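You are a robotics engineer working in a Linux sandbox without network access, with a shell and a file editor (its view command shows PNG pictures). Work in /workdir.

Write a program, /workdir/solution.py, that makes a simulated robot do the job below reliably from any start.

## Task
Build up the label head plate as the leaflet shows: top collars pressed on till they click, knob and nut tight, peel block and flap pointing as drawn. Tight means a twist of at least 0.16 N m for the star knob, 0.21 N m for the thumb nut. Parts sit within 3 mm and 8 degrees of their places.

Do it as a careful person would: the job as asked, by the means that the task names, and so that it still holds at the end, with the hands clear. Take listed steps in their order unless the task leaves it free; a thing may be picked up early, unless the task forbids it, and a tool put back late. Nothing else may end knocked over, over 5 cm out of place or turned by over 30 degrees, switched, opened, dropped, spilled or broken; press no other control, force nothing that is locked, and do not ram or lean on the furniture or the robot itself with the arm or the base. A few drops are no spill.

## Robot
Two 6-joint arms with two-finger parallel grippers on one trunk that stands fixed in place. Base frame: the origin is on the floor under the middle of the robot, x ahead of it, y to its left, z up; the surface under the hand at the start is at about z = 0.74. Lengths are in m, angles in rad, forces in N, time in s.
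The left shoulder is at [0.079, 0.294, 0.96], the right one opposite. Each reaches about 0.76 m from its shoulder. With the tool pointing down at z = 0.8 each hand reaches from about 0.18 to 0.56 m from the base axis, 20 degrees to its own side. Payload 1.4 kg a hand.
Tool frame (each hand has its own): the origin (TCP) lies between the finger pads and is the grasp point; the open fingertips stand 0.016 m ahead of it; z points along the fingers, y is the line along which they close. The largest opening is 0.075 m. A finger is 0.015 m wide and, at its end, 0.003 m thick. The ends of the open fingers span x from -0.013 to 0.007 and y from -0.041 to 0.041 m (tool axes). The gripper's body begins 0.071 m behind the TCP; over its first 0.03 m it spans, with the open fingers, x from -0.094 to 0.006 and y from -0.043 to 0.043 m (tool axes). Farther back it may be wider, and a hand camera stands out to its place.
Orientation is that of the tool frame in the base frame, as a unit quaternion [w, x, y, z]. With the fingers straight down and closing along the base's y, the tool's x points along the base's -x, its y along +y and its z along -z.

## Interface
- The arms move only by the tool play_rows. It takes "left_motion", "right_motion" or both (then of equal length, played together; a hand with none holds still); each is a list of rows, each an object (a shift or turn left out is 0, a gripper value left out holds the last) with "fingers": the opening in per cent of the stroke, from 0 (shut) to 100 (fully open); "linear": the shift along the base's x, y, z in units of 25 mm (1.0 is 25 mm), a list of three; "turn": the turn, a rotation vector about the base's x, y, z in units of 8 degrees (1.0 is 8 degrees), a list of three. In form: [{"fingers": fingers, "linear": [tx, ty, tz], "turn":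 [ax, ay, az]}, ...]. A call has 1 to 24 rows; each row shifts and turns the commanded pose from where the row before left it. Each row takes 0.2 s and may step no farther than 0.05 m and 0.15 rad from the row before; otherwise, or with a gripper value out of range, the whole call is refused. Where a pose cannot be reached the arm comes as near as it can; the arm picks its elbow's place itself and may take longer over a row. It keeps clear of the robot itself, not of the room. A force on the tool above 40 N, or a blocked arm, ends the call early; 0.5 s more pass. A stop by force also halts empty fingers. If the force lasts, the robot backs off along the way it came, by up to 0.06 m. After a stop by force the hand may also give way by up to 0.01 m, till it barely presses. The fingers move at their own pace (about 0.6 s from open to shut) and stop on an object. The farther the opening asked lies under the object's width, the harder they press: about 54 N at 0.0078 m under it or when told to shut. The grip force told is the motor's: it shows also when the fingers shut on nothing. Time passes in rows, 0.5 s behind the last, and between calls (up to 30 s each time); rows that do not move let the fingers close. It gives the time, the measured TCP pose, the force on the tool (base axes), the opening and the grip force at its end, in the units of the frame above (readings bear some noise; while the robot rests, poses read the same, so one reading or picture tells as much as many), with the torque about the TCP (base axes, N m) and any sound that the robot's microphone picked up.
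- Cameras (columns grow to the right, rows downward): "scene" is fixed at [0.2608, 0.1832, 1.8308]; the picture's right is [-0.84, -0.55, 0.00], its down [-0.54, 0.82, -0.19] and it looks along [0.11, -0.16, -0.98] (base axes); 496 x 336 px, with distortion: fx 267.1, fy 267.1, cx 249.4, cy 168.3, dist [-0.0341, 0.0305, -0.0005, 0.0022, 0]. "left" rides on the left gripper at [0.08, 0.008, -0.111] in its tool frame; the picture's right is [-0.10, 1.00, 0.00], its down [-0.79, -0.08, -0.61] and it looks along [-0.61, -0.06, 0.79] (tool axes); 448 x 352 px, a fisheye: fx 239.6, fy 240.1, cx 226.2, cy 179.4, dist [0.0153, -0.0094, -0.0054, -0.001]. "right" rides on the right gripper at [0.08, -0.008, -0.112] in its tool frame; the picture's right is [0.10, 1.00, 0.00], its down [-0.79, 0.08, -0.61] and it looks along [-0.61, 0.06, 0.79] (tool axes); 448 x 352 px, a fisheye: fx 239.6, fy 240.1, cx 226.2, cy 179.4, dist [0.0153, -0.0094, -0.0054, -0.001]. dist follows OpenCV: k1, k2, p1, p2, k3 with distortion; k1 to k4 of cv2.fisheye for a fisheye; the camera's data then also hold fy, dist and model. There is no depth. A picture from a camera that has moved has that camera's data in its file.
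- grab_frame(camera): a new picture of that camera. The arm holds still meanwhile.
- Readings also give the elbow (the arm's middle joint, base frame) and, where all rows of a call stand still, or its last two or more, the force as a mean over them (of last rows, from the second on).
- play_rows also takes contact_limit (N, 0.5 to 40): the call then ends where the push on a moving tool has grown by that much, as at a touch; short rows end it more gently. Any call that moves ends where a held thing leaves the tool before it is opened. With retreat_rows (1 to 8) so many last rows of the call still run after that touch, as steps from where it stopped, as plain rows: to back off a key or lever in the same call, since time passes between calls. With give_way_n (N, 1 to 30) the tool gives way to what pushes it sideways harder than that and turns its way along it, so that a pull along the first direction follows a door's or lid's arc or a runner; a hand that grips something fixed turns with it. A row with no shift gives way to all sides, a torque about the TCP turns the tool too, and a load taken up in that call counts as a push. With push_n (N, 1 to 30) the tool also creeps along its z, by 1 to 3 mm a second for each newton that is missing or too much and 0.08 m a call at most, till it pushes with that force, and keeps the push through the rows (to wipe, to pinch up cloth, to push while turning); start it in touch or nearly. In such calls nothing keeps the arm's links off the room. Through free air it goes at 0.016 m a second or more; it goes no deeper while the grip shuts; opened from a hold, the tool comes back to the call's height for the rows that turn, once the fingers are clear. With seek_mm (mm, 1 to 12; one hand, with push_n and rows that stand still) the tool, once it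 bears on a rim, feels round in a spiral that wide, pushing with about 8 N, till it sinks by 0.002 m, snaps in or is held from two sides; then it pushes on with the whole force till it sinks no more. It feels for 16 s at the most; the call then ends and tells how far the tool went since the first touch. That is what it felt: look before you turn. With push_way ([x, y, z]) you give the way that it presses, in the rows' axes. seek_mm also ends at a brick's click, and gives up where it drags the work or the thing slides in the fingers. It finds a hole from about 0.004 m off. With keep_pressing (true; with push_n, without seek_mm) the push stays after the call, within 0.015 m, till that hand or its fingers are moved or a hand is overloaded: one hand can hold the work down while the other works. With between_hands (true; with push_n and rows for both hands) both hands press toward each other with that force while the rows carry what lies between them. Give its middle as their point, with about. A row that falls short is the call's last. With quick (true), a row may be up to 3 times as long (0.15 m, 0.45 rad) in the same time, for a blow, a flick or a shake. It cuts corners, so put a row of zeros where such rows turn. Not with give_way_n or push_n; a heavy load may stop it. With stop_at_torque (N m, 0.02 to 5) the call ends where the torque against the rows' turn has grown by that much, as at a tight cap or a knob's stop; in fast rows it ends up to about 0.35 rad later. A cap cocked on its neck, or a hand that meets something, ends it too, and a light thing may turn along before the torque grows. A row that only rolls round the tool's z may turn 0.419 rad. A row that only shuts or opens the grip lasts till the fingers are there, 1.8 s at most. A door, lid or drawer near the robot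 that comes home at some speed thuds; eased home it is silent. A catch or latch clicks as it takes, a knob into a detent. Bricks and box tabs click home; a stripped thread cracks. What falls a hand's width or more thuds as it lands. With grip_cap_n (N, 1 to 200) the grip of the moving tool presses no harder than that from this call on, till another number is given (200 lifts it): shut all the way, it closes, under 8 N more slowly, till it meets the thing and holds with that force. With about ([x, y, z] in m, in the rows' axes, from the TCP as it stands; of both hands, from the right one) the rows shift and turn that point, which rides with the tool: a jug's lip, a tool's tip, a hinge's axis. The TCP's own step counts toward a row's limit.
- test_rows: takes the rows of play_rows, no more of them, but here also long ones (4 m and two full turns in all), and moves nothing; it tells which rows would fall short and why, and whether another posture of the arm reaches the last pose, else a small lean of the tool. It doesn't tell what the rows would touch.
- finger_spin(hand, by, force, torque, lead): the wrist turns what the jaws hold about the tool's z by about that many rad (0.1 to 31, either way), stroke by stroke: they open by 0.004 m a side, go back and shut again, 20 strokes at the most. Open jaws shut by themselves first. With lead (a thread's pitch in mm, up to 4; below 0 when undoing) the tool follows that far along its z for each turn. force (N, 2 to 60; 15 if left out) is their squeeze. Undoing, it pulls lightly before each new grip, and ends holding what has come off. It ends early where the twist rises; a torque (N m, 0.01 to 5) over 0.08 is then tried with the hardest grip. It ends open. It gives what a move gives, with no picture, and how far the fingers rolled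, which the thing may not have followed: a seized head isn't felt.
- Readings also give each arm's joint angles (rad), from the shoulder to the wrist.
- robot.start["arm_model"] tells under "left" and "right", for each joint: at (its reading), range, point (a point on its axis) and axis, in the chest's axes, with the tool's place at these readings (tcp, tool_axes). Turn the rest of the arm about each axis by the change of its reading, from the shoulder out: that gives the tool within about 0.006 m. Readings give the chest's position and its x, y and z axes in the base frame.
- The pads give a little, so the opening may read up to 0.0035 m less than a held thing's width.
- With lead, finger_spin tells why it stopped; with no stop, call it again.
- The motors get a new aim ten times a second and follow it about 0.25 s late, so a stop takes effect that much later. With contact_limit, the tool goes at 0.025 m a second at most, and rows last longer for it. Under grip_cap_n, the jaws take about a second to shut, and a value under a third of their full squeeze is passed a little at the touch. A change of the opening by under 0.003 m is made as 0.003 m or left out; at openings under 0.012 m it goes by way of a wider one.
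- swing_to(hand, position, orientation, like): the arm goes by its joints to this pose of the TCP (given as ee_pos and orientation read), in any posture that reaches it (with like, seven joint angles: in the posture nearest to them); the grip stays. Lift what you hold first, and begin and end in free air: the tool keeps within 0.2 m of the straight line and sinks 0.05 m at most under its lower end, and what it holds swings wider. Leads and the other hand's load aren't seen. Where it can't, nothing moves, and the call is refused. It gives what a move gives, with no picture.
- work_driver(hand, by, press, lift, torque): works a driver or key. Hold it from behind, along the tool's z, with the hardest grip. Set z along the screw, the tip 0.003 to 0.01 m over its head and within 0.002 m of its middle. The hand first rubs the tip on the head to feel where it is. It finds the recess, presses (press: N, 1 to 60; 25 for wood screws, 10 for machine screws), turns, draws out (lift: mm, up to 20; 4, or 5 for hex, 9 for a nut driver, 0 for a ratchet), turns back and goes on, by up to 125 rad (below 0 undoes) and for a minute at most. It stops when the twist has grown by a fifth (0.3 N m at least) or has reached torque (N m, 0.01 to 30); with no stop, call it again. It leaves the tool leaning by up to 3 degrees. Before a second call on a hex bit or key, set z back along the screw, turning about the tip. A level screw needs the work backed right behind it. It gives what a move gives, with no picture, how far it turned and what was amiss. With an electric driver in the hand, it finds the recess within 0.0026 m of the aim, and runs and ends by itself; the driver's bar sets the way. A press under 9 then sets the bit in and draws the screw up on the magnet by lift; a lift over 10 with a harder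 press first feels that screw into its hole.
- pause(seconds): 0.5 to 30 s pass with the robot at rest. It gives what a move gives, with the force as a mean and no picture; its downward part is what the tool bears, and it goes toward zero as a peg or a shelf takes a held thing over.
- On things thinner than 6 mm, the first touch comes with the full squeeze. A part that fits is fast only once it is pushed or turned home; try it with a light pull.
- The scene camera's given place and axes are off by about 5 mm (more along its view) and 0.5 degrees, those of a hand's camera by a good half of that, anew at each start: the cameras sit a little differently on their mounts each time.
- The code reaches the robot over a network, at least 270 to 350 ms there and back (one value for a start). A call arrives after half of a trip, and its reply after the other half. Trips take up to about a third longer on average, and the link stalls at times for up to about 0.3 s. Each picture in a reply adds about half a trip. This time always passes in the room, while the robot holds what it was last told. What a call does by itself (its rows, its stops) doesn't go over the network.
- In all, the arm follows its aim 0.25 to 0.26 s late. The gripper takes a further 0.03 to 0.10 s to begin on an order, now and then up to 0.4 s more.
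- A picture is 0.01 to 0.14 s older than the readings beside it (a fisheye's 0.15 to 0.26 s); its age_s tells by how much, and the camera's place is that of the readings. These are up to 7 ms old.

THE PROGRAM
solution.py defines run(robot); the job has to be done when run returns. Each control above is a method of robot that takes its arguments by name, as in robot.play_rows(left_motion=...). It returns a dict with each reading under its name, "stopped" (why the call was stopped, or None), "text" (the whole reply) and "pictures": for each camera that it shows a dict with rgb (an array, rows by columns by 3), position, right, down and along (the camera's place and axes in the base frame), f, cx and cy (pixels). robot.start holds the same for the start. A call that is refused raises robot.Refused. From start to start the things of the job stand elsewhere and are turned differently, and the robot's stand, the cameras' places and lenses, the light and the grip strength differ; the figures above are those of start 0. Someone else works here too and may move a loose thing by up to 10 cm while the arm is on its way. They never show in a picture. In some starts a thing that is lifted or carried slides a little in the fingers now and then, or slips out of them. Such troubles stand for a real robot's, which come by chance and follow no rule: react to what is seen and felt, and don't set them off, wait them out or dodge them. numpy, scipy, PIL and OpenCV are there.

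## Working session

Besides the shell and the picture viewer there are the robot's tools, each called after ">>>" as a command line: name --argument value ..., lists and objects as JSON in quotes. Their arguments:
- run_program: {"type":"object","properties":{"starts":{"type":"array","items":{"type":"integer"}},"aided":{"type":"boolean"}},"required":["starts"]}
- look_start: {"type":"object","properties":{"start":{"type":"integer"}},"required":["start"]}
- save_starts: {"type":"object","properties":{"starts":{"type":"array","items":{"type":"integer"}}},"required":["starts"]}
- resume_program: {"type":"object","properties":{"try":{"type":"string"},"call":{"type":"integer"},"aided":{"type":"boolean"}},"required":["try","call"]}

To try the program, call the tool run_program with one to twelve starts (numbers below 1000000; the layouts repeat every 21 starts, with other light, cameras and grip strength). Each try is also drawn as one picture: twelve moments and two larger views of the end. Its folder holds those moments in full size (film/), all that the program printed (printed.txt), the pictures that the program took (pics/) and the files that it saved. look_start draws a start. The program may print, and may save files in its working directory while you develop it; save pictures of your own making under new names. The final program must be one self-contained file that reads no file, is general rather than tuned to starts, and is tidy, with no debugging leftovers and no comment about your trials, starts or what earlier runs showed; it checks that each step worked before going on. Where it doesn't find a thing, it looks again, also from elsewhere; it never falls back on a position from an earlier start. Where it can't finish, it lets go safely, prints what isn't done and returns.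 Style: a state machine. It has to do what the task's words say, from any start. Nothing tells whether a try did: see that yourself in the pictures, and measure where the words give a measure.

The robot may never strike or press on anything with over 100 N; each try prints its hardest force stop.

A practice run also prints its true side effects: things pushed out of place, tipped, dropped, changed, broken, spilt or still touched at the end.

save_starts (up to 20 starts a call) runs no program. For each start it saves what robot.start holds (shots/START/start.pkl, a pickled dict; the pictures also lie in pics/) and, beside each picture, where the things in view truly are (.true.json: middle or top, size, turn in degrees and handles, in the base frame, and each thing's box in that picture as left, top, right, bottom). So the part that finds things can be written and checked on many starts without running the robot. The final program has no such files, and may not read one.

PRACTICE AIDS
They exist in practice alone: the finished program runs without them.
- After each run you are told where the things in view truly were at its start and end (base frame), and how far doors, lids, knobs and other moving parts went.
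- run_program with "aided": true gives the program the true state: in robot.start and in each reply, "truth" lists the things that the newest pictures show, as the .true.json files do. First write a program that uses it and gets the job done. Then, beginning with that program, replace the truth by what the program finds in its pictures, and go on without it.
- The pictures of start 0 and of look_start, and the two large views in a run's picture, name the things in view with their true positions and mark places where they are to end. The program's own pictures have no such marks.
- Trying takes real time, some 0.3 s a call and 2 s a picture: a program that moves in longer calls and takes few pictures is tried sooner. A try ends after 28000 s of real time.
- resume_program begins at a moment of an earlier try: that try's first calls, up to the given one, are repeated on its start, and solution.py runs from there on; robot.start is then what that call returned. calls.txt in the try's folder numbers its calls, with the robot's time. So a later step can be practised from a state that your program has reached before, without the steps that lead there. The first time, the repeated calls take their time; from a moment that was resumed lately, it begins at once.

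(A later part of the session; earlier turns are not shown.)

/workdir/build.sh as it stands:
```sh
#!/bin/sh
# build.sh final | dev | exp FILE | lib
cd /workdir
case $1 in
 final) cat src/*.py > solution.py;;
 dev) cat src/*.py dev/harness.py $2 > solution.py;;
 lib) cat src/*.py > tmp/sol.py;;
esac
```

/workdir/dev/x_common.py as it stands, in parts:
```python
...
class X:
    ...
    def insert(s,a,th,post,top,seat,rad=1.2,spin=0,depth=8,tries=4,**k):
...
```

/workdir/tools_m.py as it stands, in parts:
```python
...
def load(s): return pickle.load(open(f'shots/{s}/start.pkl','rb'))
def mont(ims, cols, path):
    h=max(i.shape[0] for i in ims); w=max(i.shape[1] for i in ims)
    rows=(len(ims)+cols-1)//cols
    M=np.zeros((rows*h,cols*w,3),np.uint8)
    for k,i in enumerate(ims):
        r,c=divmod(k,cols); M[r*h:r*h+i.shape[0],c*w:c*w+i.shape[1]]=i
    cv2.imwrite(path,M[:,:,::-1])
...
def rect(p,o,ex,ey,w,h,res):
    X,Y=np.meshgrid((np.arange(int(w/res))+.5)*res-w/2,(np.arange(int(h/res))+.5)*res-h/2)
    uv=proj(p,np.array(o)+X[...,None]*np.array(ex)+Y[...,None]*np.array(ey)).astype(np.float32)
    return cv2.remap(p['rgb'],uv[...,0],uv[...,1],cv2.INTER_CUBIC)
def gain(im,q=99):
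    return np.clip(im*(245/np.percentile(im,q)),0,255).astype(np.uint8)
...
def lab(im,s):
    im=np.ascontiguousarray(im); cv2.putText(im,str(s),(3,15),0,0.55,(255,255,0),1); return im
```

```bash
cd /workdir; cat src/50_arm.py dev/x_common.py
```

```text
# ----------------------------------------------------------------------------------------------
# Arms: true poses in, rows out
# ----------------------------------------------------------------------------------------------

STROKE = 0.075
ROW_SHIFT, ROW_TURN = 0.025, 8 * DEG
SETTLING_ROWS = 5
JOINT_STIFFNESS = np.array([80.0, 80.0, 80.0, 10.0, 10.0, 10.0])
JOINT_OFFSET = np.array([0.6, 0.8, 0.8, 3.0, 3.0, 3.0]) * DEG
JOINT_PLAY = np.array([0.13, 0.1, 0.12, 0.22, 0.16, 0.16]) * DEG


def eased(course, step=0.028):
    """Poses along course(0..1), one for each row, that start and end gently."""
    samples = [course(share) for share in np.linspace(0, 1, 9)]
    twists = np.array([a.twist_to(b) for a, b in zip(samples, samples[1:])])
    rows = 8 * max(np.linalg.norm(twists[:, :3], axis=1).max() / step,
                   np.linalg.norm(twists[:, 3:], axis=1).max() / 0.085)
    shares = np.linspace(0, 1, math.ceil(rows + min(1.0, 5 * rows) + 1e-6) + 1)[1:]
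    return [course(share) for share in shares ** 2 * (3 - 2 * shares)]


def line(start, goal, step=0.028):
    twist = start.twist_to(goal)
    return eased(lambda share: start.nudged(twist * share), step)


class Arm:
    def __init__(self, robot, side, belief):
        self.robot, self.side, self.belief = robot, side, belief
        start = robot.start
        chest = Pose(np.array(start["chest axes"]).T, start["chest position"])
        self.chain = Chain(start["arm_model"][side], chest)
        self.stand = belief.new(Pose.level(np.zeros(3)), spread(14, 6, 0.3, 0))
        self.offsets = belief.new(np.zeros(6), JOINT_OFFSET)
        self.play = belief.new(np.zeros(6), JOINT_PLAY)
        self.joints = self.chain.zero
        self._read(start)
        self.aim = self.reading
        self.nominal_mount = self.reading.inverse() @ camera_pose(start["pictures"][side])
        self.mount = belief.new(self.nominal_mount, spread(3, 3, 0.3, 0.3))
        self.inputs = {self.stand, self.offsets, self.play}
        self.camera_inputs = self.inputs | {self.mount}

    def _read(self, reply):
        w, x, y, z = reply[self.side + "_orientation"]
        self._take_reading(Pose(Rotation.from_quat([x, y, z, w]).as_matrix(), reply[self.side + "_ee_pos"]))
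        self.gap = reply[self.side + "_finger_gap"]
        self.force = np.array(reply.get(self.side + "_mean force", reply[self.side + "_ft_force"]))
        return reply

    def _take_reading(self, reading):
        joints, _ = self.chain.solve(reading)
        kept = np.exp(-np.maximum(np.abs(joints - self.joints) / DEG - 0.15, 0.0) / 3)
        self.play.value = self.play.value * kept
        self.belief.fade(self.play, kept, JOINT_PLAY)
        self.reading, self.joints = reading, joints

    @property
    def pose(self):
        """Where the tool truly is."""
        return self.pose_at(self.joints)

    @property
    def camera(self):
        return self.pose @ self.mount.value

    @property
    def base(self):
        return self.stand.value.apply(self.chain.base) * [1, 1, 0]

    def pose_at(self, joints):
        return self.stand.value @ self.chain.forward(joints + self.offsets.value + self.play.value)

    def joints_for(self, pose):
        return self.chain.solve(self.stand.value.inverse() @ pose)[0] - self.offsets.value - self.play.value

    def reaches(self, pose, spare=10 * MM):
        joints, stretch = self.chain.solve(self.stand.value.inverse() @ pose)
        joints -= self.offsets.value
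        return (stretch > spare and self.chain.room(joints) > 3 * DEG
                and self.chain.solve(self.chain.forward(joints))[1] > spare)

    def straining(self, pose, force):
        """The pose to aim at so that the soft joints, held at `pose`, push with this force."""
        joints = self.joints_for(pose)
        tool, points, axes = self.chain.frames(joints + self.offsets.value)
        torques = (np.cross(tool.p - points, force) * axes).sum(axis=1)
        return self.pose_at(joints + torques / JOINT_STIFFNESS)

    def hand_solids(self, tool, gap=None):
        half = tool.R[:, 1] * (self.gap if gap is None else gap) / 2
        return [(FINGERS[0], tool.shifted(half)), (FINGERS[1], tool.shifted(-half)), (PALM, tool)]

    def look(self):
        """A picture taken after the arm has come to rest."""
        for _ in range(4):
            before = self.reading
            picture = self.robot.grab_frame(camera=self.side)["pictures"][self.side]
            self._take_reading(camera_pose(picture) @ self.nominal_mount.inverse())
            if np.linalg.norm(self.reading.p - before.p) < 0.45 * MM:
                break
        return View(self, picture)

    def call(self, control, **arguments):
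        reply = self._read(getattr(self.robot, control)(**arguments))
        self.aim = self.reading
        return reply

    def play_twists(self, twists, gap=None, **options):
        rows = [{"linear": (twist[:3] / ROW_SHIFT).tolist(), "turn": (twist[3:] / ROW_TURN).tolist()}
                for twist in twists]
        if gap is not None:
            rows[0]["fingers"] = float(np.clip(100 * gap / STROKE, 0, 100))
        for first in range(0, len(rows), 24):
            reply = self.call("play_rows", **{self.side + "_motion": rows[first:first + 24]}, **options)
            if reply["stopped"]:
                break
        return reply

    def follow(self, poses, gap=None, heed=0.6, **options):
        """One row to each of the true poses. The next move makes up for the share `heed` of the miss."""
        aims = [self.aim] + [self.chain.forward(self.joints_for(pose)) for pose in poses]
        reply = self.play_twists([a.twist_to(b) for a, b in zip(aims, aims[1:])], gap, **options)
        if not reply["stopped"]:
            self.aim = aims[-1].nudged(aims[-1].twist_to(self.reading) * heed)
        return reply

    @property
    def target(self):
        """The true pose from which the next rows start."""
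        return self.pose_at(self.chain.solve(self.aim)[0])

    def arc(self, start, goal):
        """A way by the joints that never sinks under the straight one."""
        first, last = self.joints_for(start), self.joints_for(goal)

        def course(share):
            pose = self.pose_at(first + (last - first) * share)
            return pose.raised(max(0.0, start.p[2] + (goal.p[2] - start.p[2]) * share - pose.p[2]))

        return eased(course)

    def slide(self, goal, step=0.028, gap=None, **options):
        return self.follow(line(self.target, goal, step) + [goal] * SETTLING_ROWS, gap, **options)

    def travel(self, goal, height, gap=None):
        """Straight up to the given height of the tool, across, and down to the goal."""
        start = self.target
        lifted, above = (pose.raised(max(0.0, height - pose.p[2])) for pose in (start, goal))
        return self.follow(line(start, lifted) + self.arc(lifted, above) + line(above, goal) + [goal] * SETTLING_ROWS, gap)

    def set_gap(self, gap, **options):
        return self.follow([self.target] * 2, gap, heed=0.0, **options)
PAD=np.array([0,0,10])*MM
def tpose(t):
    SH={'label head plate':PLATE,'flat collar':FLAT_COLLAR,'guide roller':GUIDE_ROLLER,'clip-on collar':CLIP_COLLAR,'drive roller':DRIVE_ROLLER,'clamp disc':CLAMP_DISC,'star knob':STAR_KNOB,'peel block':PEEL_BLOCK,'thumb nut':THUMB_NUT,'wipe-down flap':FLAP}
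    if t['name'] not in SH: return None,None
    sh=SH[t['name']]; y=t['yaw']*DEG; c=np.array(t['centre'],float); c[2]=PLATE_TOP if sh is PLATE else t['foot_top_z'][0]
    c-=direction(y)*{FLAP:.0193,PEEL_BLOCK:.0353}.get(sh,0)
    return sh,Pose.level(c,y)
U=np.array([1e3,1e3,1e3,57.3,57.3,57.3])
def grip_at(point,heading,tilt):
    t=Pose.tool(point,heading,tilt); return t.shifted(-t.R@PAD)
class X:
    def __init__(s,r):
        s.r=r; s.B=B=Belief(); s.arms={h:Arm(r,h,B) for h in('left','right')}; s.things=[]
        for t in r.start['truth']:
            sh,p=tpose(t)
            if sh: th=Thing(sh,B); th.put(p,spread(1,.5,.1,.5) if sh is PLATE else spread(1.5,1,.1,3)); s.things.append(th)
        s.plate=s.of(PLATE)[0]
    def of(s,sh): return [t for t in s.things if t.shape is sh]
    def near(s,th): return [o for o in s.things if o is not th and (th is s.plate or o is s.plate or np.linalg.norm(o.pose.p-th.pose.p)<.15)]
    def see(s,a,*things,say=False):
        v=a.look(); o=[]
        for th in (s.plate,*things):
            f=fit_thing(v,th,s.near(th)); ok=f.quality>(.8 if th is s.plate else .5)
            p0=th.pose
            if ok: f.fuse_into(th)
            o.append('%s n%d q%.2f%s'%(th.shape.name[:5],f.count,f.quality,'' if ok else '!'))
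        if say: print('   see',*o)
        return v
    def park(s,a):
        sg=1 if a.side=='left' else -1
        a.travel(Pose.tool(a.base+direction(sg*65*DEG)*0.28+UP*0.95,sg*65*DEG),0.92,gap=STROKE)
    def az(s,a,p): return bearing(p-a.base)
    def calibrate(s,a):
        c=s.plate.pose.p; az=s.az(a,c); r=min(np.linalg.norm((c-a.base)[:2])+.03,.47)
        for dr,daz,z,roll,tilt in[(-.03,0,.92,0,8),(-.08,0,.88,0,-10),(0,8,.88,55,5),(0,-8,.88,-55,5),(.03,0,.87,0,20)]:
            g=Pose.tool(a.base+direction(az+daz*DEG)*(r+dr)+UP*z,az+roll*DEG,tilt*DEG)
            if a.reaches(g): a.travel(g,.87); s.see(a,say=True)
    def tilt_for(s,a,pts,head=None):
        for t in range(0,50,5):
            if all(a.reaches(grip_at(p+UP*h,s.az(a,p) if head is None else head,t*DEG)) for p in pts for h in(0,.07)): return t*DEG
    def drag(s,a,post,shift):
        p=s.plate.pose.apply([post[0]*MM,post[1]*MM,.025]); tilt=s.tilt_for(a,[p]); h=s.az(a,p)
        a.travel(grip_at(p+UP*.06,h,tilt),.86,gap=.04); s.see(a,say=True)
        p=s.plate.pose.apply([post[0]*MM,post[1]*MM,.025]); g=grip_at(p,h,tilt)
        a.slide(g,.015); a.set_gap(0); print('grip',a.gap,'tilt',tilt/DEG)
        p0=s.plate.pose; s0=a.pose; goal=g.shifted(shift)
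        rep=a.slide(goal,.008); print('drag',rep['stopped'],a.force,'lag',a.pose.twist_to(goal)*U)
        a.play_twists([goal.twist_to(a.pose)/3]*3); print('relaxed',a.force,'moved',s0.twist_to(a.pose)*U)
        a.set_gap(.04); d=(a.pose.p-s0.p)*[1,1,0]; a.slide(a.pose.raised(.07),.015)
        a.look(); t=[t for t in s.r.log[-1][2]['truth'] if 'plate' in t['name']][0]
        s.plate.put(tpose(t)[1],spread(3,.5,.1,1)); s.see(a,say=True); print('plate',p0.p*1e3,p0.yaw/DEG,'->',s.plate.pose.p*1e3,s.plate.pose.yaw/DEG)
    def pick(s,a,th,hq,width,tilt,head=None,x=0):
        pt=lambda: th.pose.apply([x*MM,0,hq*MM]); h=s.az(a,pt()) if head is None else head
        a.travel(grip_at(pt()+UP*.07,h,tilt),.87,gap=min(STROKE,width*MM+.022)); th.loosen(spread(1,.5,0,1)); s.see(a,th,say=True)
        e=s.tru(th)
        if np.linalg.norm(e[:2])>8:
            print('MOVED',e); th.put(th.pose.shifted(-e[:3]*MM*[1,1,0]).nudged(np.r_[0,0,0,0,0,-e[5]*DEG]),spread(2,1,.1,3)); return s.pick(a,th,hq,width,tilt,head,x)
        a.slide(grip_at(pt()+UP*.025,h,tilt),.012); s.see(a,th,say=True)
        g=grip_at(pt(),h,tilt); a.slide(g,.01); e=a.pose.twist_to(g)*U
        if np.linalg.norm(e[:3])>1.2: a.slide(g)
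        print('at grasp',e,a.pose.twist_to(g)*U); s.see(a,th)
        a.set_gap(0); print('gap',a.gap*1e3)
        th.attach(a); v=th.variable.value; print('in hand',v.apply([x*MM,0,hq*MM])*1e3,np.array(v.R[:,2]))
        th.loosen(np.array([.5*MM,3*MM,.5*MM,1*DEG,.7*DEG,1*DEG]))
        c=v.apply([x*MM,0,hq*MM]); th.constrain(v.shifted([0,-c[1],0]),np.array([np.inf,.3*MM,np.inf,np.inf,np.inf,np.inf]))
        s.see(a,th,say=True); a.slide(a.pose.raised(.05),.015); s.see(a,th,say=True)
        v=th.variable.value; print('in hand',v.apply([x*MM,0,hq*MM])*1e3,np.array(v.R[:,2]))
        return tilt
    def tool_for(s,a,th,post,z,head=None,yaw=None,off=(0,0)):
        """tool pose which puts the held part upright over the post"""
        g=th.variable.value; p=s.plate.pose.apply([post[0]*MM,post[1]*MM,z*MM])+[off[0]*MM,off[1]*MM,0]
        T=Pose.level(p,0)@g.inverse()
        if yaw is None: yaw=(s.az(a,p) if head is None else head)+math.pi/2-bearing(T.R[:,1])
        return Pose.level(p,yaw)@g.inverse()
    def rel(s,a,th,post): 
        q=s.plate.pose.inverse()@th.pose; d=q.p-[post[0]*MM,post[1]*MM,0]
        return np.r_[s.plate.pose.R@d*1e3,q.lean/DEG,wrap(q.yaw)/DEG]
    def hover(s,a,th,post,top,first=True,**k):
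        if first: a.travel(s.tool_for(a,th,post,max(top+20,65),**k),.87); s.see(a,th,say=True)
        else: a.slide(s.tool_for(a,th,post,top+16,**k),.012,heed=.3)
        a.slide(s.tool_for(a,th,post,top+9,**k),.004); s.see(a,th)
        e=s.tru(th); print('  cheat',e); ray=unit(th.pose.p-a.camera.p); d=e[:3]@ray*MM; th.variable.value=th.variable.value.shifted(-a.pose.R.T@ray*d)
        a.slide(s.tool_for(a,th,post,top+5,**k),.002,heed=.5); s.see(a,th)
    def wobble(s,a,th,post,top,rad,rate,depth,n=5,spin=0,**k):
        g=s.tool_for(a,th,post,top,**k); zs=np.arange(3,-depth,-rate); ph=np.random.rand()*7
        P=[g.shifted(direction(ph+i*2*math.pi/n)*rad*MM*min(1,(len(zs)-1-i)/2)+UP*z*MM) for i,z in enumerate(zs)]
        return a.follow(P+[P[-1]]*2,heed=0)
    def let_go(s,a,th,width):
        a.set_gap(min(STROKE,width*MM+.012)); th.attach(s.plate); a.slide(a.pose.raised(.07),.015)
    def truth(s,a,name):
        a.look(); T=s.r.log[-1][2]['truth']; P=[tpose(t)[1] for t in T if 'plate' in t['name']][0]
        print('  truth',[(np.round(P.local(t['centre'])*1e3).tolist(),t['tilt'],round(wrap(t['yaw']*DEG-P.yaw)/DEG)) for t in T if name in t['name'] and np.abs(P.local(t['centre'])[:2]/[.15,.085]).max()<1],P.p*1e3,round(P.yaw/DEG))
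    def tru(s,th):
        T=[x[2]['truth'] for x in s.r.log if x[0]=='grab_frame'][-1]
        c=[(tpose(t)[1],t) for t in T if tpose(t)[0] is th.shape]
        if not c: return None
        p,t=min(c,key=lambda x:np.linalg.norm(x[0].p-th.pose.p)); p=p.shifted([0,0,t['centre'][2]-th.shape.height/2-p.p[2]])
        return np.r_[(th.pose.p-p.p)*1e3,th.pose.lean/DEG,t['tilt'],wrap(th.pose.yaw-p.yaw,th.shape.period or 1e-9)/DEG]
    def insert(s,a,th,post,top,seat,rad=1.2,spin=0,depth=8,tries=4,**k):
        s.hover(a,th,post,top,**k)
        for n in range(tries):
            if n: s.hover(a,th,post,top,first=False,**k)
            print(' hover',s.rel(a,th,post),'est-true',s.tru(th))
            zs=np.arange(3,-depth,-.6); ph=np.random.rand()*7; P=[]
            for i,z in enumerate(zs):
                f=min(1,(len(zs)-1-i)/2); kk=dict(k)
                if spin: kk['yaw']=k['yaw']+f*spin*DEG*math.sin(i*2*math.pi/7.3)
                P.append(s.tool_for(a,th,post,top+z,**kk).shifted(direction(ph+i*2*math.pi/5)*rad*MM*f))
            rep=a.follow(P+[P[-1]]*5,heed=0); e=s.rel(a,th,post); s.see(a,th)
            print(' wobbled',e,s.rel(a,th,post),'est-true',s.tru(th),a.force,rep['stopped'])
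            if e[2]<top-3.5: break
        else: return False
        if seat is not None:
            rep=a.slide(s.tool_for(a,th,post,seat-3,**k),.004,heed=0); e=s.rel(a,th,post); s.see(a,th)
            print(' seated',e,s.rel(a,th,post),'est-true',s.tru(th),a.force,rep['stopped'])
        return True
    def mom(s,a): 
        r=[x[2] for x in s.r.log if x[0]!='grab_frame'][-1]; m=np.array(r[a.side+'_moment']); F=np.array(r[a.side+'_ft_force']); w=a.reading.apply(a.chain.wrist_in_tool); return np.r_[m,(m+np.cross(a.reading.p-w,F))[2]]
    def extra(s,rep): return [l for l in rep['text'].split('\n') if not l.startswith(('left','right','chest','t:'))]
    def screw(s,a,th,post,hq,width,z0,pitch,name,n=20,lim=.1):
        ax=lambda z: s.plate.pose.apply([post[0]*MM,post[1]*MM,(z+hq)*MM]); az=s.az(a,ax(0)); z=z0
        head=lambda: az+wrap(bearing(a.pose.R[:,1])-math.pi/2-az)
        h=head()
        def course(h0,h1,z0,z1): return eased(lambda u: grip_at(ax(z0+(z1-z0)*u),h0+(h1-h0)*u,0))
        for k in range(n):
            h1=az-90*DEG; z1=z-(h-h1)/2/math.pi*pitch; P=course(h,h1,z-1,z1-1)
            rep=a.follow(P+[P[-1]]*2,heed=0,stop_at_torque=lim); hh=head()
            print('stroke',k,(rep['stopped'] or '')[:40],'%.0f'%((hh-az)/DEG),s.mom(a),a.force,a.pose.twist_to(P[-1])*U,s.extra(rep)[1:],'t',rep['t']); s.truth(a,name)
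            z-=(h-hh)/2/math.pi*pitch
            if rep['stopped']:
                s.torque_up(a,name,3,2,.3)
                if abs(s.mom(a)[2])>.2: return
                h=head()
                if h-h1>10*DEG: continue
            a.set_gap((width+14)*MM); h=az+90*DEG; P=course(h1,h,z,z); a.follow(P+[P[-1]]*2,heed=.3); a.set_gap(0)
    def torque_up(s,a,name,n,step,top):
        for k in range(n):
            g=a.target; rep=a.follow([g.nudged(np.r_[0,0,0,0,0,-step*DEG])]*3,heed=0)
            m=s.mom(a); print('  step',k,m,a.force,'gap %.1f'%(a.gap*1e3),'lag %.1f'%(a.pose.twist_to(a.target)[5]/DEG),'yaw %.1f'%(a.pose.yaw/DEG),s.extra(rep)); 
            if k%4==3: s.truth(a,name)
            if abs(m[2])>top: break
```

```bash
cd /workdir; cat dev/lib.py dev/harness.py dev/replay.py; ls runs shots shots/0 shots/0/pics; cat shots/0/pics/*scene*.true.json | head -c 3000
```

```text
import sys; sys.path[:0]=['/workdir','/workdir/tmp']
import os; os.system('/workdir/build.sh lib')
from sol import *
import tools_m as M, pickle, glob, time
np.set_printoptions(precision=2, suppress=True, linewidth=170)
class Fake:
    def __init__(s,start): s.start=start
SH={'label head plate':PLATE,'flat collar':FLAT_COLLAR,'guide roller':GUIDE_ROLLER,'clip-on collar':CLIP_COLLAR,'drive roller':DRIVE_ROLLER,'clamp disc':CLAMP_DISC,'star knob':STAR_KNOB,'peel block':PEEL_BLOCK,'thumb nut':THUMB_NUT,'wipe-down flap':FLAP}
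def tpose(t):
    sh=SH[t['name']]; y=t['yaw']*DEG; c=np.array(t['centre'],float); c[2]=PLATE_TOP if sh is PLATE else t['foot_top_z'][0]
    c-=direction(y)*{FLAP:.0193,PEEL_BLOCK:.0353}.get(sh,0)
    return Pose.level(c,y)
def setview(arm,rep):
    pic=rep['pictures'][arm.side]; arm._take_reading(camera_pose(pic)@arm.nominal_mount.inverse()); return View(arm,pic)
def overlay(rgb,items,z=3,box=None):
    im=M.up(M.gam(rgb,0.7),z).copy()
    for px,ed,st in items:
        for p,e,s in zip(px,ed,st):
            cv2.circle(im,tuple(((p+.5)*z*16-8).astype(int)),12,(255,0,0),-1,shift=4)
            if s: cv2.circle(im,tuple(((e+.5)*z*16-8).astype(int)),10,(0,255,0),-1,shift=4)
    if box is not None: x,y,w=[int(v*z) for v in box]; im=np.pad(im,((w,w),(w,w),(0,0)))[y:y+2*w,x:x+2*w]
    return im
def fitpx(f): return f.view.project(f.pose.apply(f.points)),f.edges,f.strong


# ---- dev harness
import pickle
np.set_printoptions(precision=2, suppress=True, linewidth=170)
FITS = []
class Rec:
    def __init__(s, robot):
        s.r = robot; s.log = [('start', {}, robot.start)]; s.start = robot.start; s.Refused = robot.Refused; s.truth = robot.start.get('truth')
    def __getattr__(s, n):
        f = getattr(s.r, n)
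        def g(**k):
            r = f(**k); s.log.append((n, k, r)); return r
        return g
    def save(s):
        pickle.dump(s.log, open('log.pkl', 'wb')); pickle.dump(FITS, open('fits.pkl', 'wb'))
_fuse = Fit.fuse_into
def _logged(self, thing):
    px = self.view.project(self.pose.apply(self.points))
    FITS.append((len(self.view.arm.robot.log) - 1, self.shape.name, px, self.edges, self.strong, self.quality))
    _fuse(self, thing)
Fit.fuse_into = _logged
if 'run' in globals(): main = run
def run(robot):
    r = Rec(robot)
    try: main(r)
    finally: r.save()
class Replay:
    def __init__(s,n,skip=(),sig=(1.5,1,.1,3)):
        s.L=M.log(n); st=s.L[0][2]; s.B=B=Belief(); s.arms={h:Arm(Fake(st),h,B) for h in('left','right')}; s.things=[]
        for t in st['truth']:
            if t['name'] in SH:
                sh=SH[t['name']]; th=Thing(sh,B); th.put(tpose(t),spread(1,.5,.1,.5) if sh is PLATE else spread(*sig)); s.things.append(th)
        s.plate=s.of(PLATE)[0]; s.skip=skip; s.i=0; s.views={}; s.fits={}
    def of(s,sh): return [t for t in s.things if t.shape is sh]
    def near(s,th): return [o for o in s.things if o is not th and (th is s.plate or o is s.plate or np.linalg.norm(o.pose.p-th.pose.p)<.15)]
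    def until(s,end,say=False):
        while s.i<end:
            s.i+=1; n,k,r=s.L[s.i]
            if n!='grab_frame':
                for a in s.arms.values():
                    if a.side+'_orientation' in r: a._read(r)
                continue
            if s.i+1<len(s.L) and s.L[s.i+1][0]=='grab_frame' and s.L[s.i+1][1]==k: continue
            a=s.arms[k['camera']]; v=setview(a,r); o=[]
            for th in s.things:
                if th.shape in s.skip or not v.framed(v.project(a.camera.local(th.pose.p))) and th is not s.plate: continue
                f=fit_thing(v,th,s.near(th)); ok=f.quality>(.8 if th is s.plate else .55)
                if ok: f.fuse_into(th)
                s.fits[s.i,th.shape.name]=f
                o.append('%s n%d q%.2f'%(th.shape.name[:5],f.count,f.quality))
            s.views[s.i]=(v,a.camera)
            if say: print(s.i,*o)
    def rect(s,i,pose,w,res):
        v,cam=s.views[i]; g=(np.arange(int(w/res))-int(w/res)//2)*res; X,Y=np.meshgrid(g,-g)
        px=v.project(cam.local(pose.apply(np.stack([X,Y,0*X],-1)))).astype(np.float32)
        return np.clip(cv2.remap(v.image,px,None,cv2.INTER_CUBIC),0,255).astype(np.uint8)
runs:
002_start1
003_start3
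004_start3
005_start3
006_start3
007_start2
008_start2
008_start6
009_start2
010_start2
011_start0
012_start0
013_start0
014_start0
015_start0
016_start0
017_start12
018_start12
019_start12
020_start12
021_start12
022_start33
022_start54

shots:
0
1
10
11
12
13
14
15
16
17
18
19
2
3
4
5
6
7
8
9

shots/0:
pics
start.pkl

shots/0/pics:
000_left.json
000_left.png
000_left.true.json
000_right.json
000_right.png
000_right.true.json
000_scene.json
000_scene.png
000_scene.true.json
{"time_s": 0.0, "things": [{"name": "label head plate", "centre": [0.523, 0.032, 0.774], "size": [0.3, 0.17, 0.068], "yaw": -94.0, "tilt": 0, "foot_top_z": [0.74, 0.808], "box": [182, 117, 254, 182]}, {"name": "flat collar", "centre": [0.472, 0.449, 0.75], "size": [0.036, 0.036, 0.012], "yaw": -114.0, "tilt": 0, "foot_top_z": [0.744, 0.756], "box": [163, 242, 173, 252]}, {"name": "guide roller", "centre": [0.534, 0.421, 0.757], "size": [0.023, 0.023, 0.026], "yaw": -114.0, "tilt": 0, "foot_top_z": [0.744, 0.77], "box": [155, 229, 163, 236]}, {"name": "flat collar", "centre": [0.445, 0.388, 0.75], "size": [0.036, 0.036, 0.012], "yaw": -114.0, "tilt": 0, "foot_top_z": [0.744, 0.756], "box": [178, 234, 187, 243]}, {"name": "guide roller", "centre": [0.507, 0.36, 0.757], "size": [0.023, 0.023, 0.026], "yaw": -114.0, "tilt": 0, "foot_top_z": [0.744, 0.77], "box": [170, 220, 177, 227]}, {"name": "flat collar", "centre": [0.418, 0.328, 0.75], "size": [0.036, 0.036, 0.012], "yaw": -114.0, "tilt": 0, "foot_top_z": [0.744, 0.756], "box": [191, 225, 201, 234]}, {"name": "guide roller", "centre": [0.48, 0.3, 0.757], "size": [0.023, 0.023, 0.026], "yaw": -114.0, "tilt": 0, "foot_top_z": [0.744, 0.77], "box": [184, 212, 191, 217]}, {"name": "drive roller", "centre": [0.523, -0.222, 0.761], "size": [0.044, 0.044, 0.034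], "yaw": -99.0, "tilt": 0, "foot_top_z": [0.744, 0.778], "box": [244, 100, 254, 113]}, {"name": "clamp disc", "centre": [0.513, -0.287, 0.748], "size": [0.034, 0.034, 0.009], "yaw": -99.0, "tilt": 0, "foot_top_z": [0.744, 0.753], "box": [255, 94, 263, 102]}, {"name": "peel block", "centre": [0.585, -0.268, 0.753], "size": [0.107, 0.024, 0.018], "yaw": -99.0, "tilt": 0, "foot_top_z": [0.744, 0.762], "box": [233, 84, 253, 103]}, {"name": "wipe-down flap", "centre": [0.651, -0.269, 0.757], "size": [0.061, 0.022, 0.026], "yaw": -99.0, "tilt": 0, "foot_top_z": [0.744, 0.77], "box": [225, 78, 236, 91]}, {"name": "clip-on collar", "centre": [0.596, 0.392, 0.753], "size": [0.036, 0.036, 0.019], "yaw": -24.0, "tilt": 0, "foot_top_z": [0.744, 0.763], "box": [147, 214, 157, 223]}, {"name": "clip-on collar", "centre": [0.569, 0.332, 0.753], "size": [0.036, 0.036, 0.019], "yaw": -24.0, "tilt": 0, "foot_top_z": [0.744, 0.763], "box": [161, 205, 170, 214]}, {"name": "clip-on collar", "centre": [0.542, 0.272, 0.753], "size": [0.036, 0.036, 0.019], "yaw": -24.0, "tilt": 0, "foot_top_z": [0.744, 0.763], "box": [175, 196, 184, 205]}, {"name": "star knob", "centre": [0.503, -0.348, 0.753], "size": [0.037, 0.035, 0.019], "yaw": -9.0, "tilt": 0, "foot_top_z": [0.744, 0.763], "box": [265, 83, 273, 91]}, {"name": "thumb nut", "centre": [0.632, -0.373, 0.752], "size": [0.028, 0.028, 0.016], "yaw": -9.0, "tilt": 0, "foot_top_z": [0.744, 0.76], "box": [244, 65, 250, 72]}]}
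```

View /workdir/start0/pics/000_scene.png

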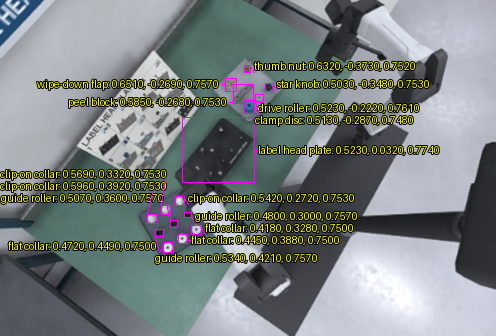

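```bash
cd /workdir; cat tools_m.py; cat dev/shapecal.py; cat tmp/c3.py
```

```text
import pickle, numpy as np, cv2, json
def load(s): return pickle.load(open(f'shots/{s}/start.pkl','rb'))
def mont(ims, cols, path):
    h=max(i.shape[0] for i in ims); w=max(i.shape[1] for i in ims)
    rows=(len(ims)+cols-1)//cols
    M=np.zeros((rows*h,cols*w,3),np.uint8)
    for k,i in enumerate(ims):
        r,c=divmod(k,cols); M[r*h:r*h+i.shape[0],c*w:c*w+i.shape[1]]=i
    cv2.imwrite(path,M[:,:,::-1])
def truth(s):
    th={}
    for c in ['scene','left','right']:
        for t in json.load(open(f'shots/{s}/pics/000_{c}.true.json'))['things']:
            th[(t['name'],tuple(t['centre']))]=t
    return list(th.values())
def ray(p,uv):
    uv=np.array(uv,float).reshape(-1,1,2)
    K=np.array([[p['f'],0,p['cx']],[0,p.get('fy',p['f']),p['cy']],[0,0,1]])
    if p.get('model')=='fisheye': n=cv2.fisheye.undistortPoints(uv,K,np.array(p['dist'],float)).reshape(-1,2)
    else: n=cv2.undistortPoints(uv,K,np.array(p.get('dist',np.zeros(5)),float)).reshape(-1,2)
    return n[:,:1]*np.array(p['right'])+n[:,1:]*np.array(p['down'])+np.array(p['along'])
def onz(p,uv,z):
    d=ray(p,uv); o=np.array(p['position']); return o+d*((z-o[2])/d[:,2:3])
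def proj(p,P):
    P=np.asarray(P,float); sh=P.shape[:-1]
    d=P.reshape(-1,3)-np.array(p['position'])
    x,y,z=d@np.array(p['right']),d@np.array(p['down']),d@np.array(p['along'])
    k=p['dist']
    if p['model']=='fisheye':
        r=np.hypot(x,y)+1e-12; t=np.arctan2(r,z); t2=t*t
        s=t*(1+t2*(k[0]+t2*(k[1]+t2*(k[2]+t2*k[3]))))/r
        u,v=x*s,y*s
    else:
        a,b=x/z,y/z; r2=a*a+b*b; s=1+r2*(k[0]+r2*(k[1]+r2*k[4]))
        u=a*s+2*k[2]*a*b+k[3]*(r2+2*a*a); v=b*s+k[2]*(r2+2*b*b)+2*k[3]*a*b
    return np.stack([u*p['f']+p['cx'],v*p['fy']+p['cy']],-1).reshape(sh+(2,))
def rect(p,o,ex,ey,w,h,res):
    X,Y=np.meshgrid((np.arange(int(w/res))+.5)*res-w/2,(np.arange(int(h/res))+.5)*res-h/2)
    uv=proj(p,np.array(o)+X[...,None]*np.array(ex)+Y[...,None]*np.array(ey)).astype(np.float32)
    return cv2.remap(p['rgb'],uv[...,0],uv[...,1],cv2.INTER_CUBIC)
def gain(im,q=99):
    return np.clip(im*(245/np.percentile(im,q)),0,255).astype(np.uint8)
import glob
def rundir(n=None):
    if n is not None and n>999: return glob.glob(f'runs/{int(str(n)[:2]):03d}_start{str(n)[2:]}')[0]
    return sorted(glob.glob('runs/*'))[-1] if n is None else glob.glob(f'runs/{n:03d}_*')[0]
def log(n=None): return pickle.load(open(rundir(n)+'/log.pkl','rb'))
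def pics(n=None): return [list(x[2]['pictures'].values())[0] for x in log(n) if x[0]=='grab_frame']
def up(im,f): return cv2.resize(im,None,fx=f,fy=f,interpolation=cv2.INTER_CUBIC)
def gam(im,g=0.6): return (255*(im/255.)**g).astype(np.uint8)
def lab(im,s):
    im=np.ascontiguousarray(im); cv2.putText(im,str(s),(3,15),0,0.55,(255,255,0),1); return im
import sys, copy
exec(open('dev/bias.py').read().split("if __name__")[0])
from scipy.optimize import minimize
class Snap:
    def __init__(s,a): s.camera=a.camera; s.mount=Variable(a.mount.value,None); s.gap=a.gap; s.pose=a.pose
    hand_solids=Arm.hand_solids
def data(runs,name,maxd=.2):
    D=[]; last=None
    for n in runs:
        for i,a,v,T,cnt in cams(n):
            os_=[]
            for t in T:
                if t['name'] in SH and t['tilt']<=2:
                    sh=SH[t['name']]; p=tpose(t)
                    if sh is not PLATE and t['tilt']: p=p.shifted([0,0,t['centre'][2]-sh.height/2-p.p[2]])
                    o=O(sh,p); o.tilt=t['tilt']; os_.append(o)
            for o in os_:
                if name not in o.shape.name: continue
                g=a.camera.inverse()@o.pose
                if np.linalg.norm(g.p)>maxd or not v.framed(v.project(g.p),25): continue
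                l=a.pose.local(o.pose.p); held=a.gap<.045 and (np.linalg.norm(l)<.04 and abs(l[1])<.005 or o.shape is PEEL_BLOCK and a.gap<.026 and np.linalg.norm(l)<.05)
                v.arm=Snap(a); oth=[x for x in os_ if x is not o and (x.shape is PLATE or np.linalg.norm(x.pose.p-o.pose.p)<.09)]
                best=None
                for dx in ((0,) if cnt>=40 else (-2,0,2)):
                    f=Fit(v,o.shape,g.shifted([0,dx*MM,0]),np.diag(np.square(spread(2,2,.5,1))),[7,4,2.5,2],oth)
                    if best is None or f.quality>best.quality: best=f
                if best.share>.55 and best.quality>.45: D.append(dict(n=n,i=i,v=v,g=g,start=best.pose,oth=oth,good=cnt>=40,held=held,tilt=o.tilt))
    return D
def thin(D,k):
    out=[]
    for key in {(d['held'],d['good']) for d in D}:
        x=[d for d in D if (d['held'],d['good'])==key]; out+=[x[int(j)] for j in np.linspace(0,len(x)-1,min(k,len(x)))]
    return out
def evaluate(shape,D,lean=1.):
    R=[]
    for d in D:
        f=Fit(d['v'],shape,Pose(d['g'].R,d['start'].p),np.diag(np.square(spread(2,2,lean,lean))),[2.5,2,2],d['oth'])
        if f.quality==0: R.append((0,np.nan,np.nan,0,np.nan)); continue
        m=f._weigh(.4); e=f.pose.p-d['g'].p; d['f']=f
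        R.append((np.mean(f.strong*np.exp(-m**2/2/.45**2)),e@unit(d['g'].p)*1e3,rotation_vector(f.pose.R@d['g'].R.T)[0]/DEG,f.quality,rotation_vector(f.pose.R@d['g'].R.T)@d['g'].R[:,2]/DEG))
    return np.array(R)
def report(shape,D):
    R=evaluate(shape,D,3.); held=np.array([d['held'] for d in D]); good=np.array([d['good'] for d in D]); up=np.array([d['tilt']==0 for d in D])
    f=lambda m,c:'%5.2f+-%.2f(%d)'%(np.nanmedian(R[m,c]),np.nanstd(R[m,c]),m.sum()) if m.any() else '-'
    print('  score %.3f q %.2f | depth held %s free %s | lean upright-held %s free %s held %s yaw %s'%(R[:,0].mean(),R[:,3].mean(),f(held&good,1),f(~held&good,1),f(held&up,2),f(~held&up,2),f(held,2),f(held|~held,4)))
def optimise(make,x0,D,wd=.01):
    good=np.array([d['good'] for d in D]); 
    def cost(x):
        R=evaluate(make(*x),D,.5); return -R[:,0].mean()+wd*(np.nanmean(np.clip(R[good,1],-3,3))**2 if good.any() else 0)
    x=np.array(x0,float); c=cost(x)
    for step in (.6,.3,.15):
        for _ in range(2):
            for k in range(len(x)):
                for sg in (1,-1):
                    moved=False
                    while True:
                        y=x.copy(); y[k]+=sg*step; cy=cost(y)
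                        if cy<c-1e-4: x,c,moved=y,cy,True
                        else: break
                    if moved: break
    return x
C=lambda d:circle(d,sides=16)
MAKE={
 'flat':(lambda D,b,h:Shape('flat',[Prism(circle(D),0,12,b)],[C(h)]),(36,.8,11.6)),
 'guide':(lambda D,b,h:Shape('guide',[Prism(circle(D),0,26,b)],[C(h)]),(22.6,.8,11.6)),
 'clip':(lambda D,b,h,d,c,H:Shape('clip',[Prism(circle(D),0,h,b),Prism(circle(d),h,H,c)]),(36,.6,5,21.5,.8,19)),
 'drive':(lambda D,b,h:Shape('drive',[Prism(circle(D),0,34,b)],[rectangle(h,h)]),(44,.5,12.6)),
 'clamp':(lambda D,b,h:Shape('clamp',[Prism(circle(D),0,9,b)],[C(h)]),(34,1,9.4)),
 'star':(lambda r,a,lo,b,h:Shape('star',[Prism(circle(14),0,lo),Prism(star(r,a,5),lo,19,b)],[C(h)]),(17,2,7,.5,10.6)),
 'thumb':(lambda D,lo,b,h,d:Shape('thumb',[Prism(circle(d),0,lo),Prism(circle(D),lo,16,b)],[C(h)]),(26.5,5,.5,8,16)),
 'flap':(lambda D,b,h,e,t,lo,hi:Shape('flap',[Prism(rectangle(e-10,t,(e+10)/2),lo,hi),Prism(circle(D),0,26,b)],[rectangle(h,h)]),(21.5,.5,8.6,49.5,3,.5,25)),
 'peel':(lambda a,e,y,x,w,h,b:Shape('peel',[Prism([(a,-w/2),(e,-w/2),(e,y),(x,w/2),(a,w/2)],0,18,b)],[C(h),circle(h,54,sides=16)]),(-18,89,-7,67,24,8.8,.3)),
}
if __name__=='__main__':
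    runs=[int(x) for x in sys.argv[1].split(',')]
    for name in sys.argv[2].split(','):
        D=data(runs,name); make,x0=MAKE[name]; T=thin(D,8); print(name,len(D),len(T)); report(make(*x0),D)
        x=optimise(make,x0,T); print(' ',x); report(make(*x),D); sys.stdout.flush()
        ims=[]
        for d in thin(D,2):
            px=fitpx(d['f']); c=px[0].mean(0); ims.append(M.lab(overlay(d['v'].image.astype(np.uint8),[px],4,(c[0],c[1],55)),'%d/%d'%(d['n'],d['i'])))
        M.mont(ims,4,'tmp/cal_%s.png'%name)
import sys
exec(open('dev/shapecal.py').read().split("if __name__")[0])
runs=[int(x) for x in sys.argv[1].split(',')]
TRY={'flat':[(36,0,10.6),(36,.4,10.6),(36.3,.6,10.6),(36.6,.8,10.4)],'guide':[(22.6,0,10.6),(23,.4,10.6),(23,.8,10.6),(23.4,.8,10.6)],
'clip':[(36,0,5,22,.6,19),(36.3,.4,5,22.3,.6,19),(36.6,.4,5,22.4,.8,18.5),(36.3,.3,5,22,.6,18.5)],'drive':[(44,0,13),(44,.3,13),(44.3,.5,13),(44.5,.8,13)],
'clamp':[(34,.5,8.8),(34,.8,8.8),(34.3,.8,8.8),(34.3,1,8.8)],'star':[(17,2,8,.35,11.3),(17,2,7.5,.5,11.3),(17,2,8,.6,11.3)],
'thumb':[(27,6,0,9,16),(27,6,.4,9,16),(27.5,6,.5,9,16),(27,7,.3,8.6,16)],'flap':[(22,.5,8.5,50.5,3,1,25),(21.8,.5,8.45,50.85,3,1.4,24.4)],'peel':[(-18,89.3,-6,67.6,24.3,8.4,0),(-18,89.5,-6,68,24.5,8.4,0)]}
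for name in sys.argv[2].split(','):
    D=[d for d in data(runs,name) if d['tilt']<=1 or name in('clamp',)]; make=MAKE[name][0]
    held=np.array([d['held'] for d in D]); good=np.array([d['good'] for d in D]); ns=np.array([d['n'] for d in D])
    for x in TRY[name]:
        R=evaluate(make(*x),D,.2)
        print(name,x,'score %.3f q %.2f'%(R[:,0].mean(),R[:,3].mean()),'held',*['%.1f+-%.1f'%(np.nanmedian(R[m,1]),np.nanstd(R[m,1])) for n in runs for m in [held&good&(ns==n)] if m.any()],'free %.1f'%np.nanmedian(R[~held&good,1]))
```

```bash
cd /workdir; sed -i "s/\.split(\"if __name__\")\[0\])/.rsplit(\"if __name__\",1)[0])/" tmp/c3.py; cat dev/bias.py | head -50; (timeout 1500 python3 tmp/c3.py 15,17,18,19,20,21,2233,2254 flat,guide,clip,drive,clamp,star,thumb,flap,peel > tmp/c3.txt 2>&1 &) ; cat > tmp/m.py <<'E'
import sys; sys.path.insert(0,'.')
import tools_m as M, numpy as np, cv2
ims=[]
for s in range(20):
    p=M.load(s)['pictures']['scene']
    im=M.rect(p,(0.47,0,0.745),(0,-1,0),(-1,0,0),1.3,0.85,0.0033)
    ims.append(M.lab(M.gain(im),s))
M.mont(ims,4,'tmp/a.png')
E
python3 tmp/m.py
```

```text
# pure-vision depth bias of parts vs truth, camera from plate-only EKF
import sys
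exec(open('dev/lib.py').read()); exec(open('dev/replay.py').read())
def cams(n):
    f='tmp/cams%d.pkl'%n
    R=Replay(n,skip=[sh for sh in SH.values() if sh is not PLATE]); R.things=[R.plate]
    if os.path.exists(f): C=pickle.load(open(f,'rb'))
    else:
        C={}
        for i in range(1,len(R.L)):
            if R.L[i][0]=='grab_frame':
                p=[t for t in R.L[i][2].get('truth',[]) if 'plate' in t['name']]
                if p and (np.linalg.norm(tpose(p[0]).p-R.plate.pose.p)>.003): R.plate.put(tpose(p[0]),spread(1,.5,.1,.5))
            R.until(i)
            if i in R.views:
                a=R.views[i][0].arm; q=R.fits[i,'plate']
                C[i]=(a.side,a.stand.value.R,a.stand.value.p,a.offsets.value,a.play.value,a.mount.value.R,a.mount.value.p,a.joints,a.gap,q.count*(q.quality>.8))
        pickle.dump(C,open(f,'wb'))
    for i,(side,sR,sp,o,pl,mR,mp,j,gap,cnt) in C.items():
        a=R.arms[side]; a.stand.value=Pose(sR,sp); a.offsets.value=o; a.play.value=pl; a.mount.value=Pose(mR,mp); a.joints=j; a.gap=gap
        yield i,a,View(a,R.L[i][2]['pictures'][side]),R.L[i][2].get('truth',[]),cnt
class O:
    def __init__(s,shape,pose): s.shape,s.pose=shape,pose
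def bias(runs,names=None,show=None,maxd=.2,mincnt=40):
    out={}; ims=[]; rng=np.random.default_rng(0)
    for n in runs:
        for i,a,v,T,cnt in cams(n):
            if cnt<mincnt: continue
            os_=[]
            for t in T:
                if t['name'] in SH and t['tilt']<=3:
                    sh=SH[t['name']]; p=tpose(t)
                    if sh is not PLATE and t['tilt']: p=p.shifted([0,0,t['centre'][2]-sh.height/2-p.p[2]])
                    os_.append(O(sh,p))
            for o in os_:
                if o.shape is PLATE or names and o.shape.name[:4] not in names: continue
                g=a.camera.inverse()@o.pose; d=np.linalg.norm(g.p)
                if d>maxd: continue
                held=np.linalg.norm(a.pose.local(o.pose.p)[:2])<.006 and a.gap<.045 and a.pose.local(o.pose.p)[2]<.04 or (o.shape is PEEL_BLOCK and a.gap<.026 and np.linalg.norm(a.pose.local(o.pose.p))<.05)
                f=Fit(v,o.shape,g.shifted(unit(g.p)*rng.normal()*.002),np.diag(np.square(spread(3,3,1,1))),[4,2.5,2,2],[x for x in os_ if x is not o and (x.shape is PLATE or np.linalg.norm(x.pose.p-o.pose.p)<.12)])
                if f.share<.5 or f.quality==0: continue
                e=f.pose.p-g.p; out.setdefault((o.shape.name,bool(held),n),[]).append((e@unit(g.p)*1e3,f.quality))
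                if show is not None and held==show:
                    px=fitpx(f); c=px[0].mean(0); ims.append(M.lab(overlay(v.image.astype(np.uint8),[px],4,(c[0],c[1],55)),'%d/%d q%.2f %.1f'%(n,i,f.quality,e@unit(g.p)*1e3)))
    for k in sorted(out):
        x=np.array(out[k]); print('%-15s held %d run %d n %3d depth %5.2f +- %.2f  q %.2f min %.2f'%(*k,len(x),np.median(x[:,0]),x[:,0].std(),x[:,1].mean(),x[:,1].min()))
    if ims: M.mont([ims[int(k)] for k in np.linspace(0,len(ims)-1,min(8,len(ims)))],4,'tmp/a.png')
if __name__=='__main__':
    bias([int(x) for x in sys.argv[1].split(',')],sys.argv[2].split(',') if len(sys.argv)>2 and sys.argv[2]!='-' else None,int(sys.argv[3]) if len(sys.argv)>3 else None)
```

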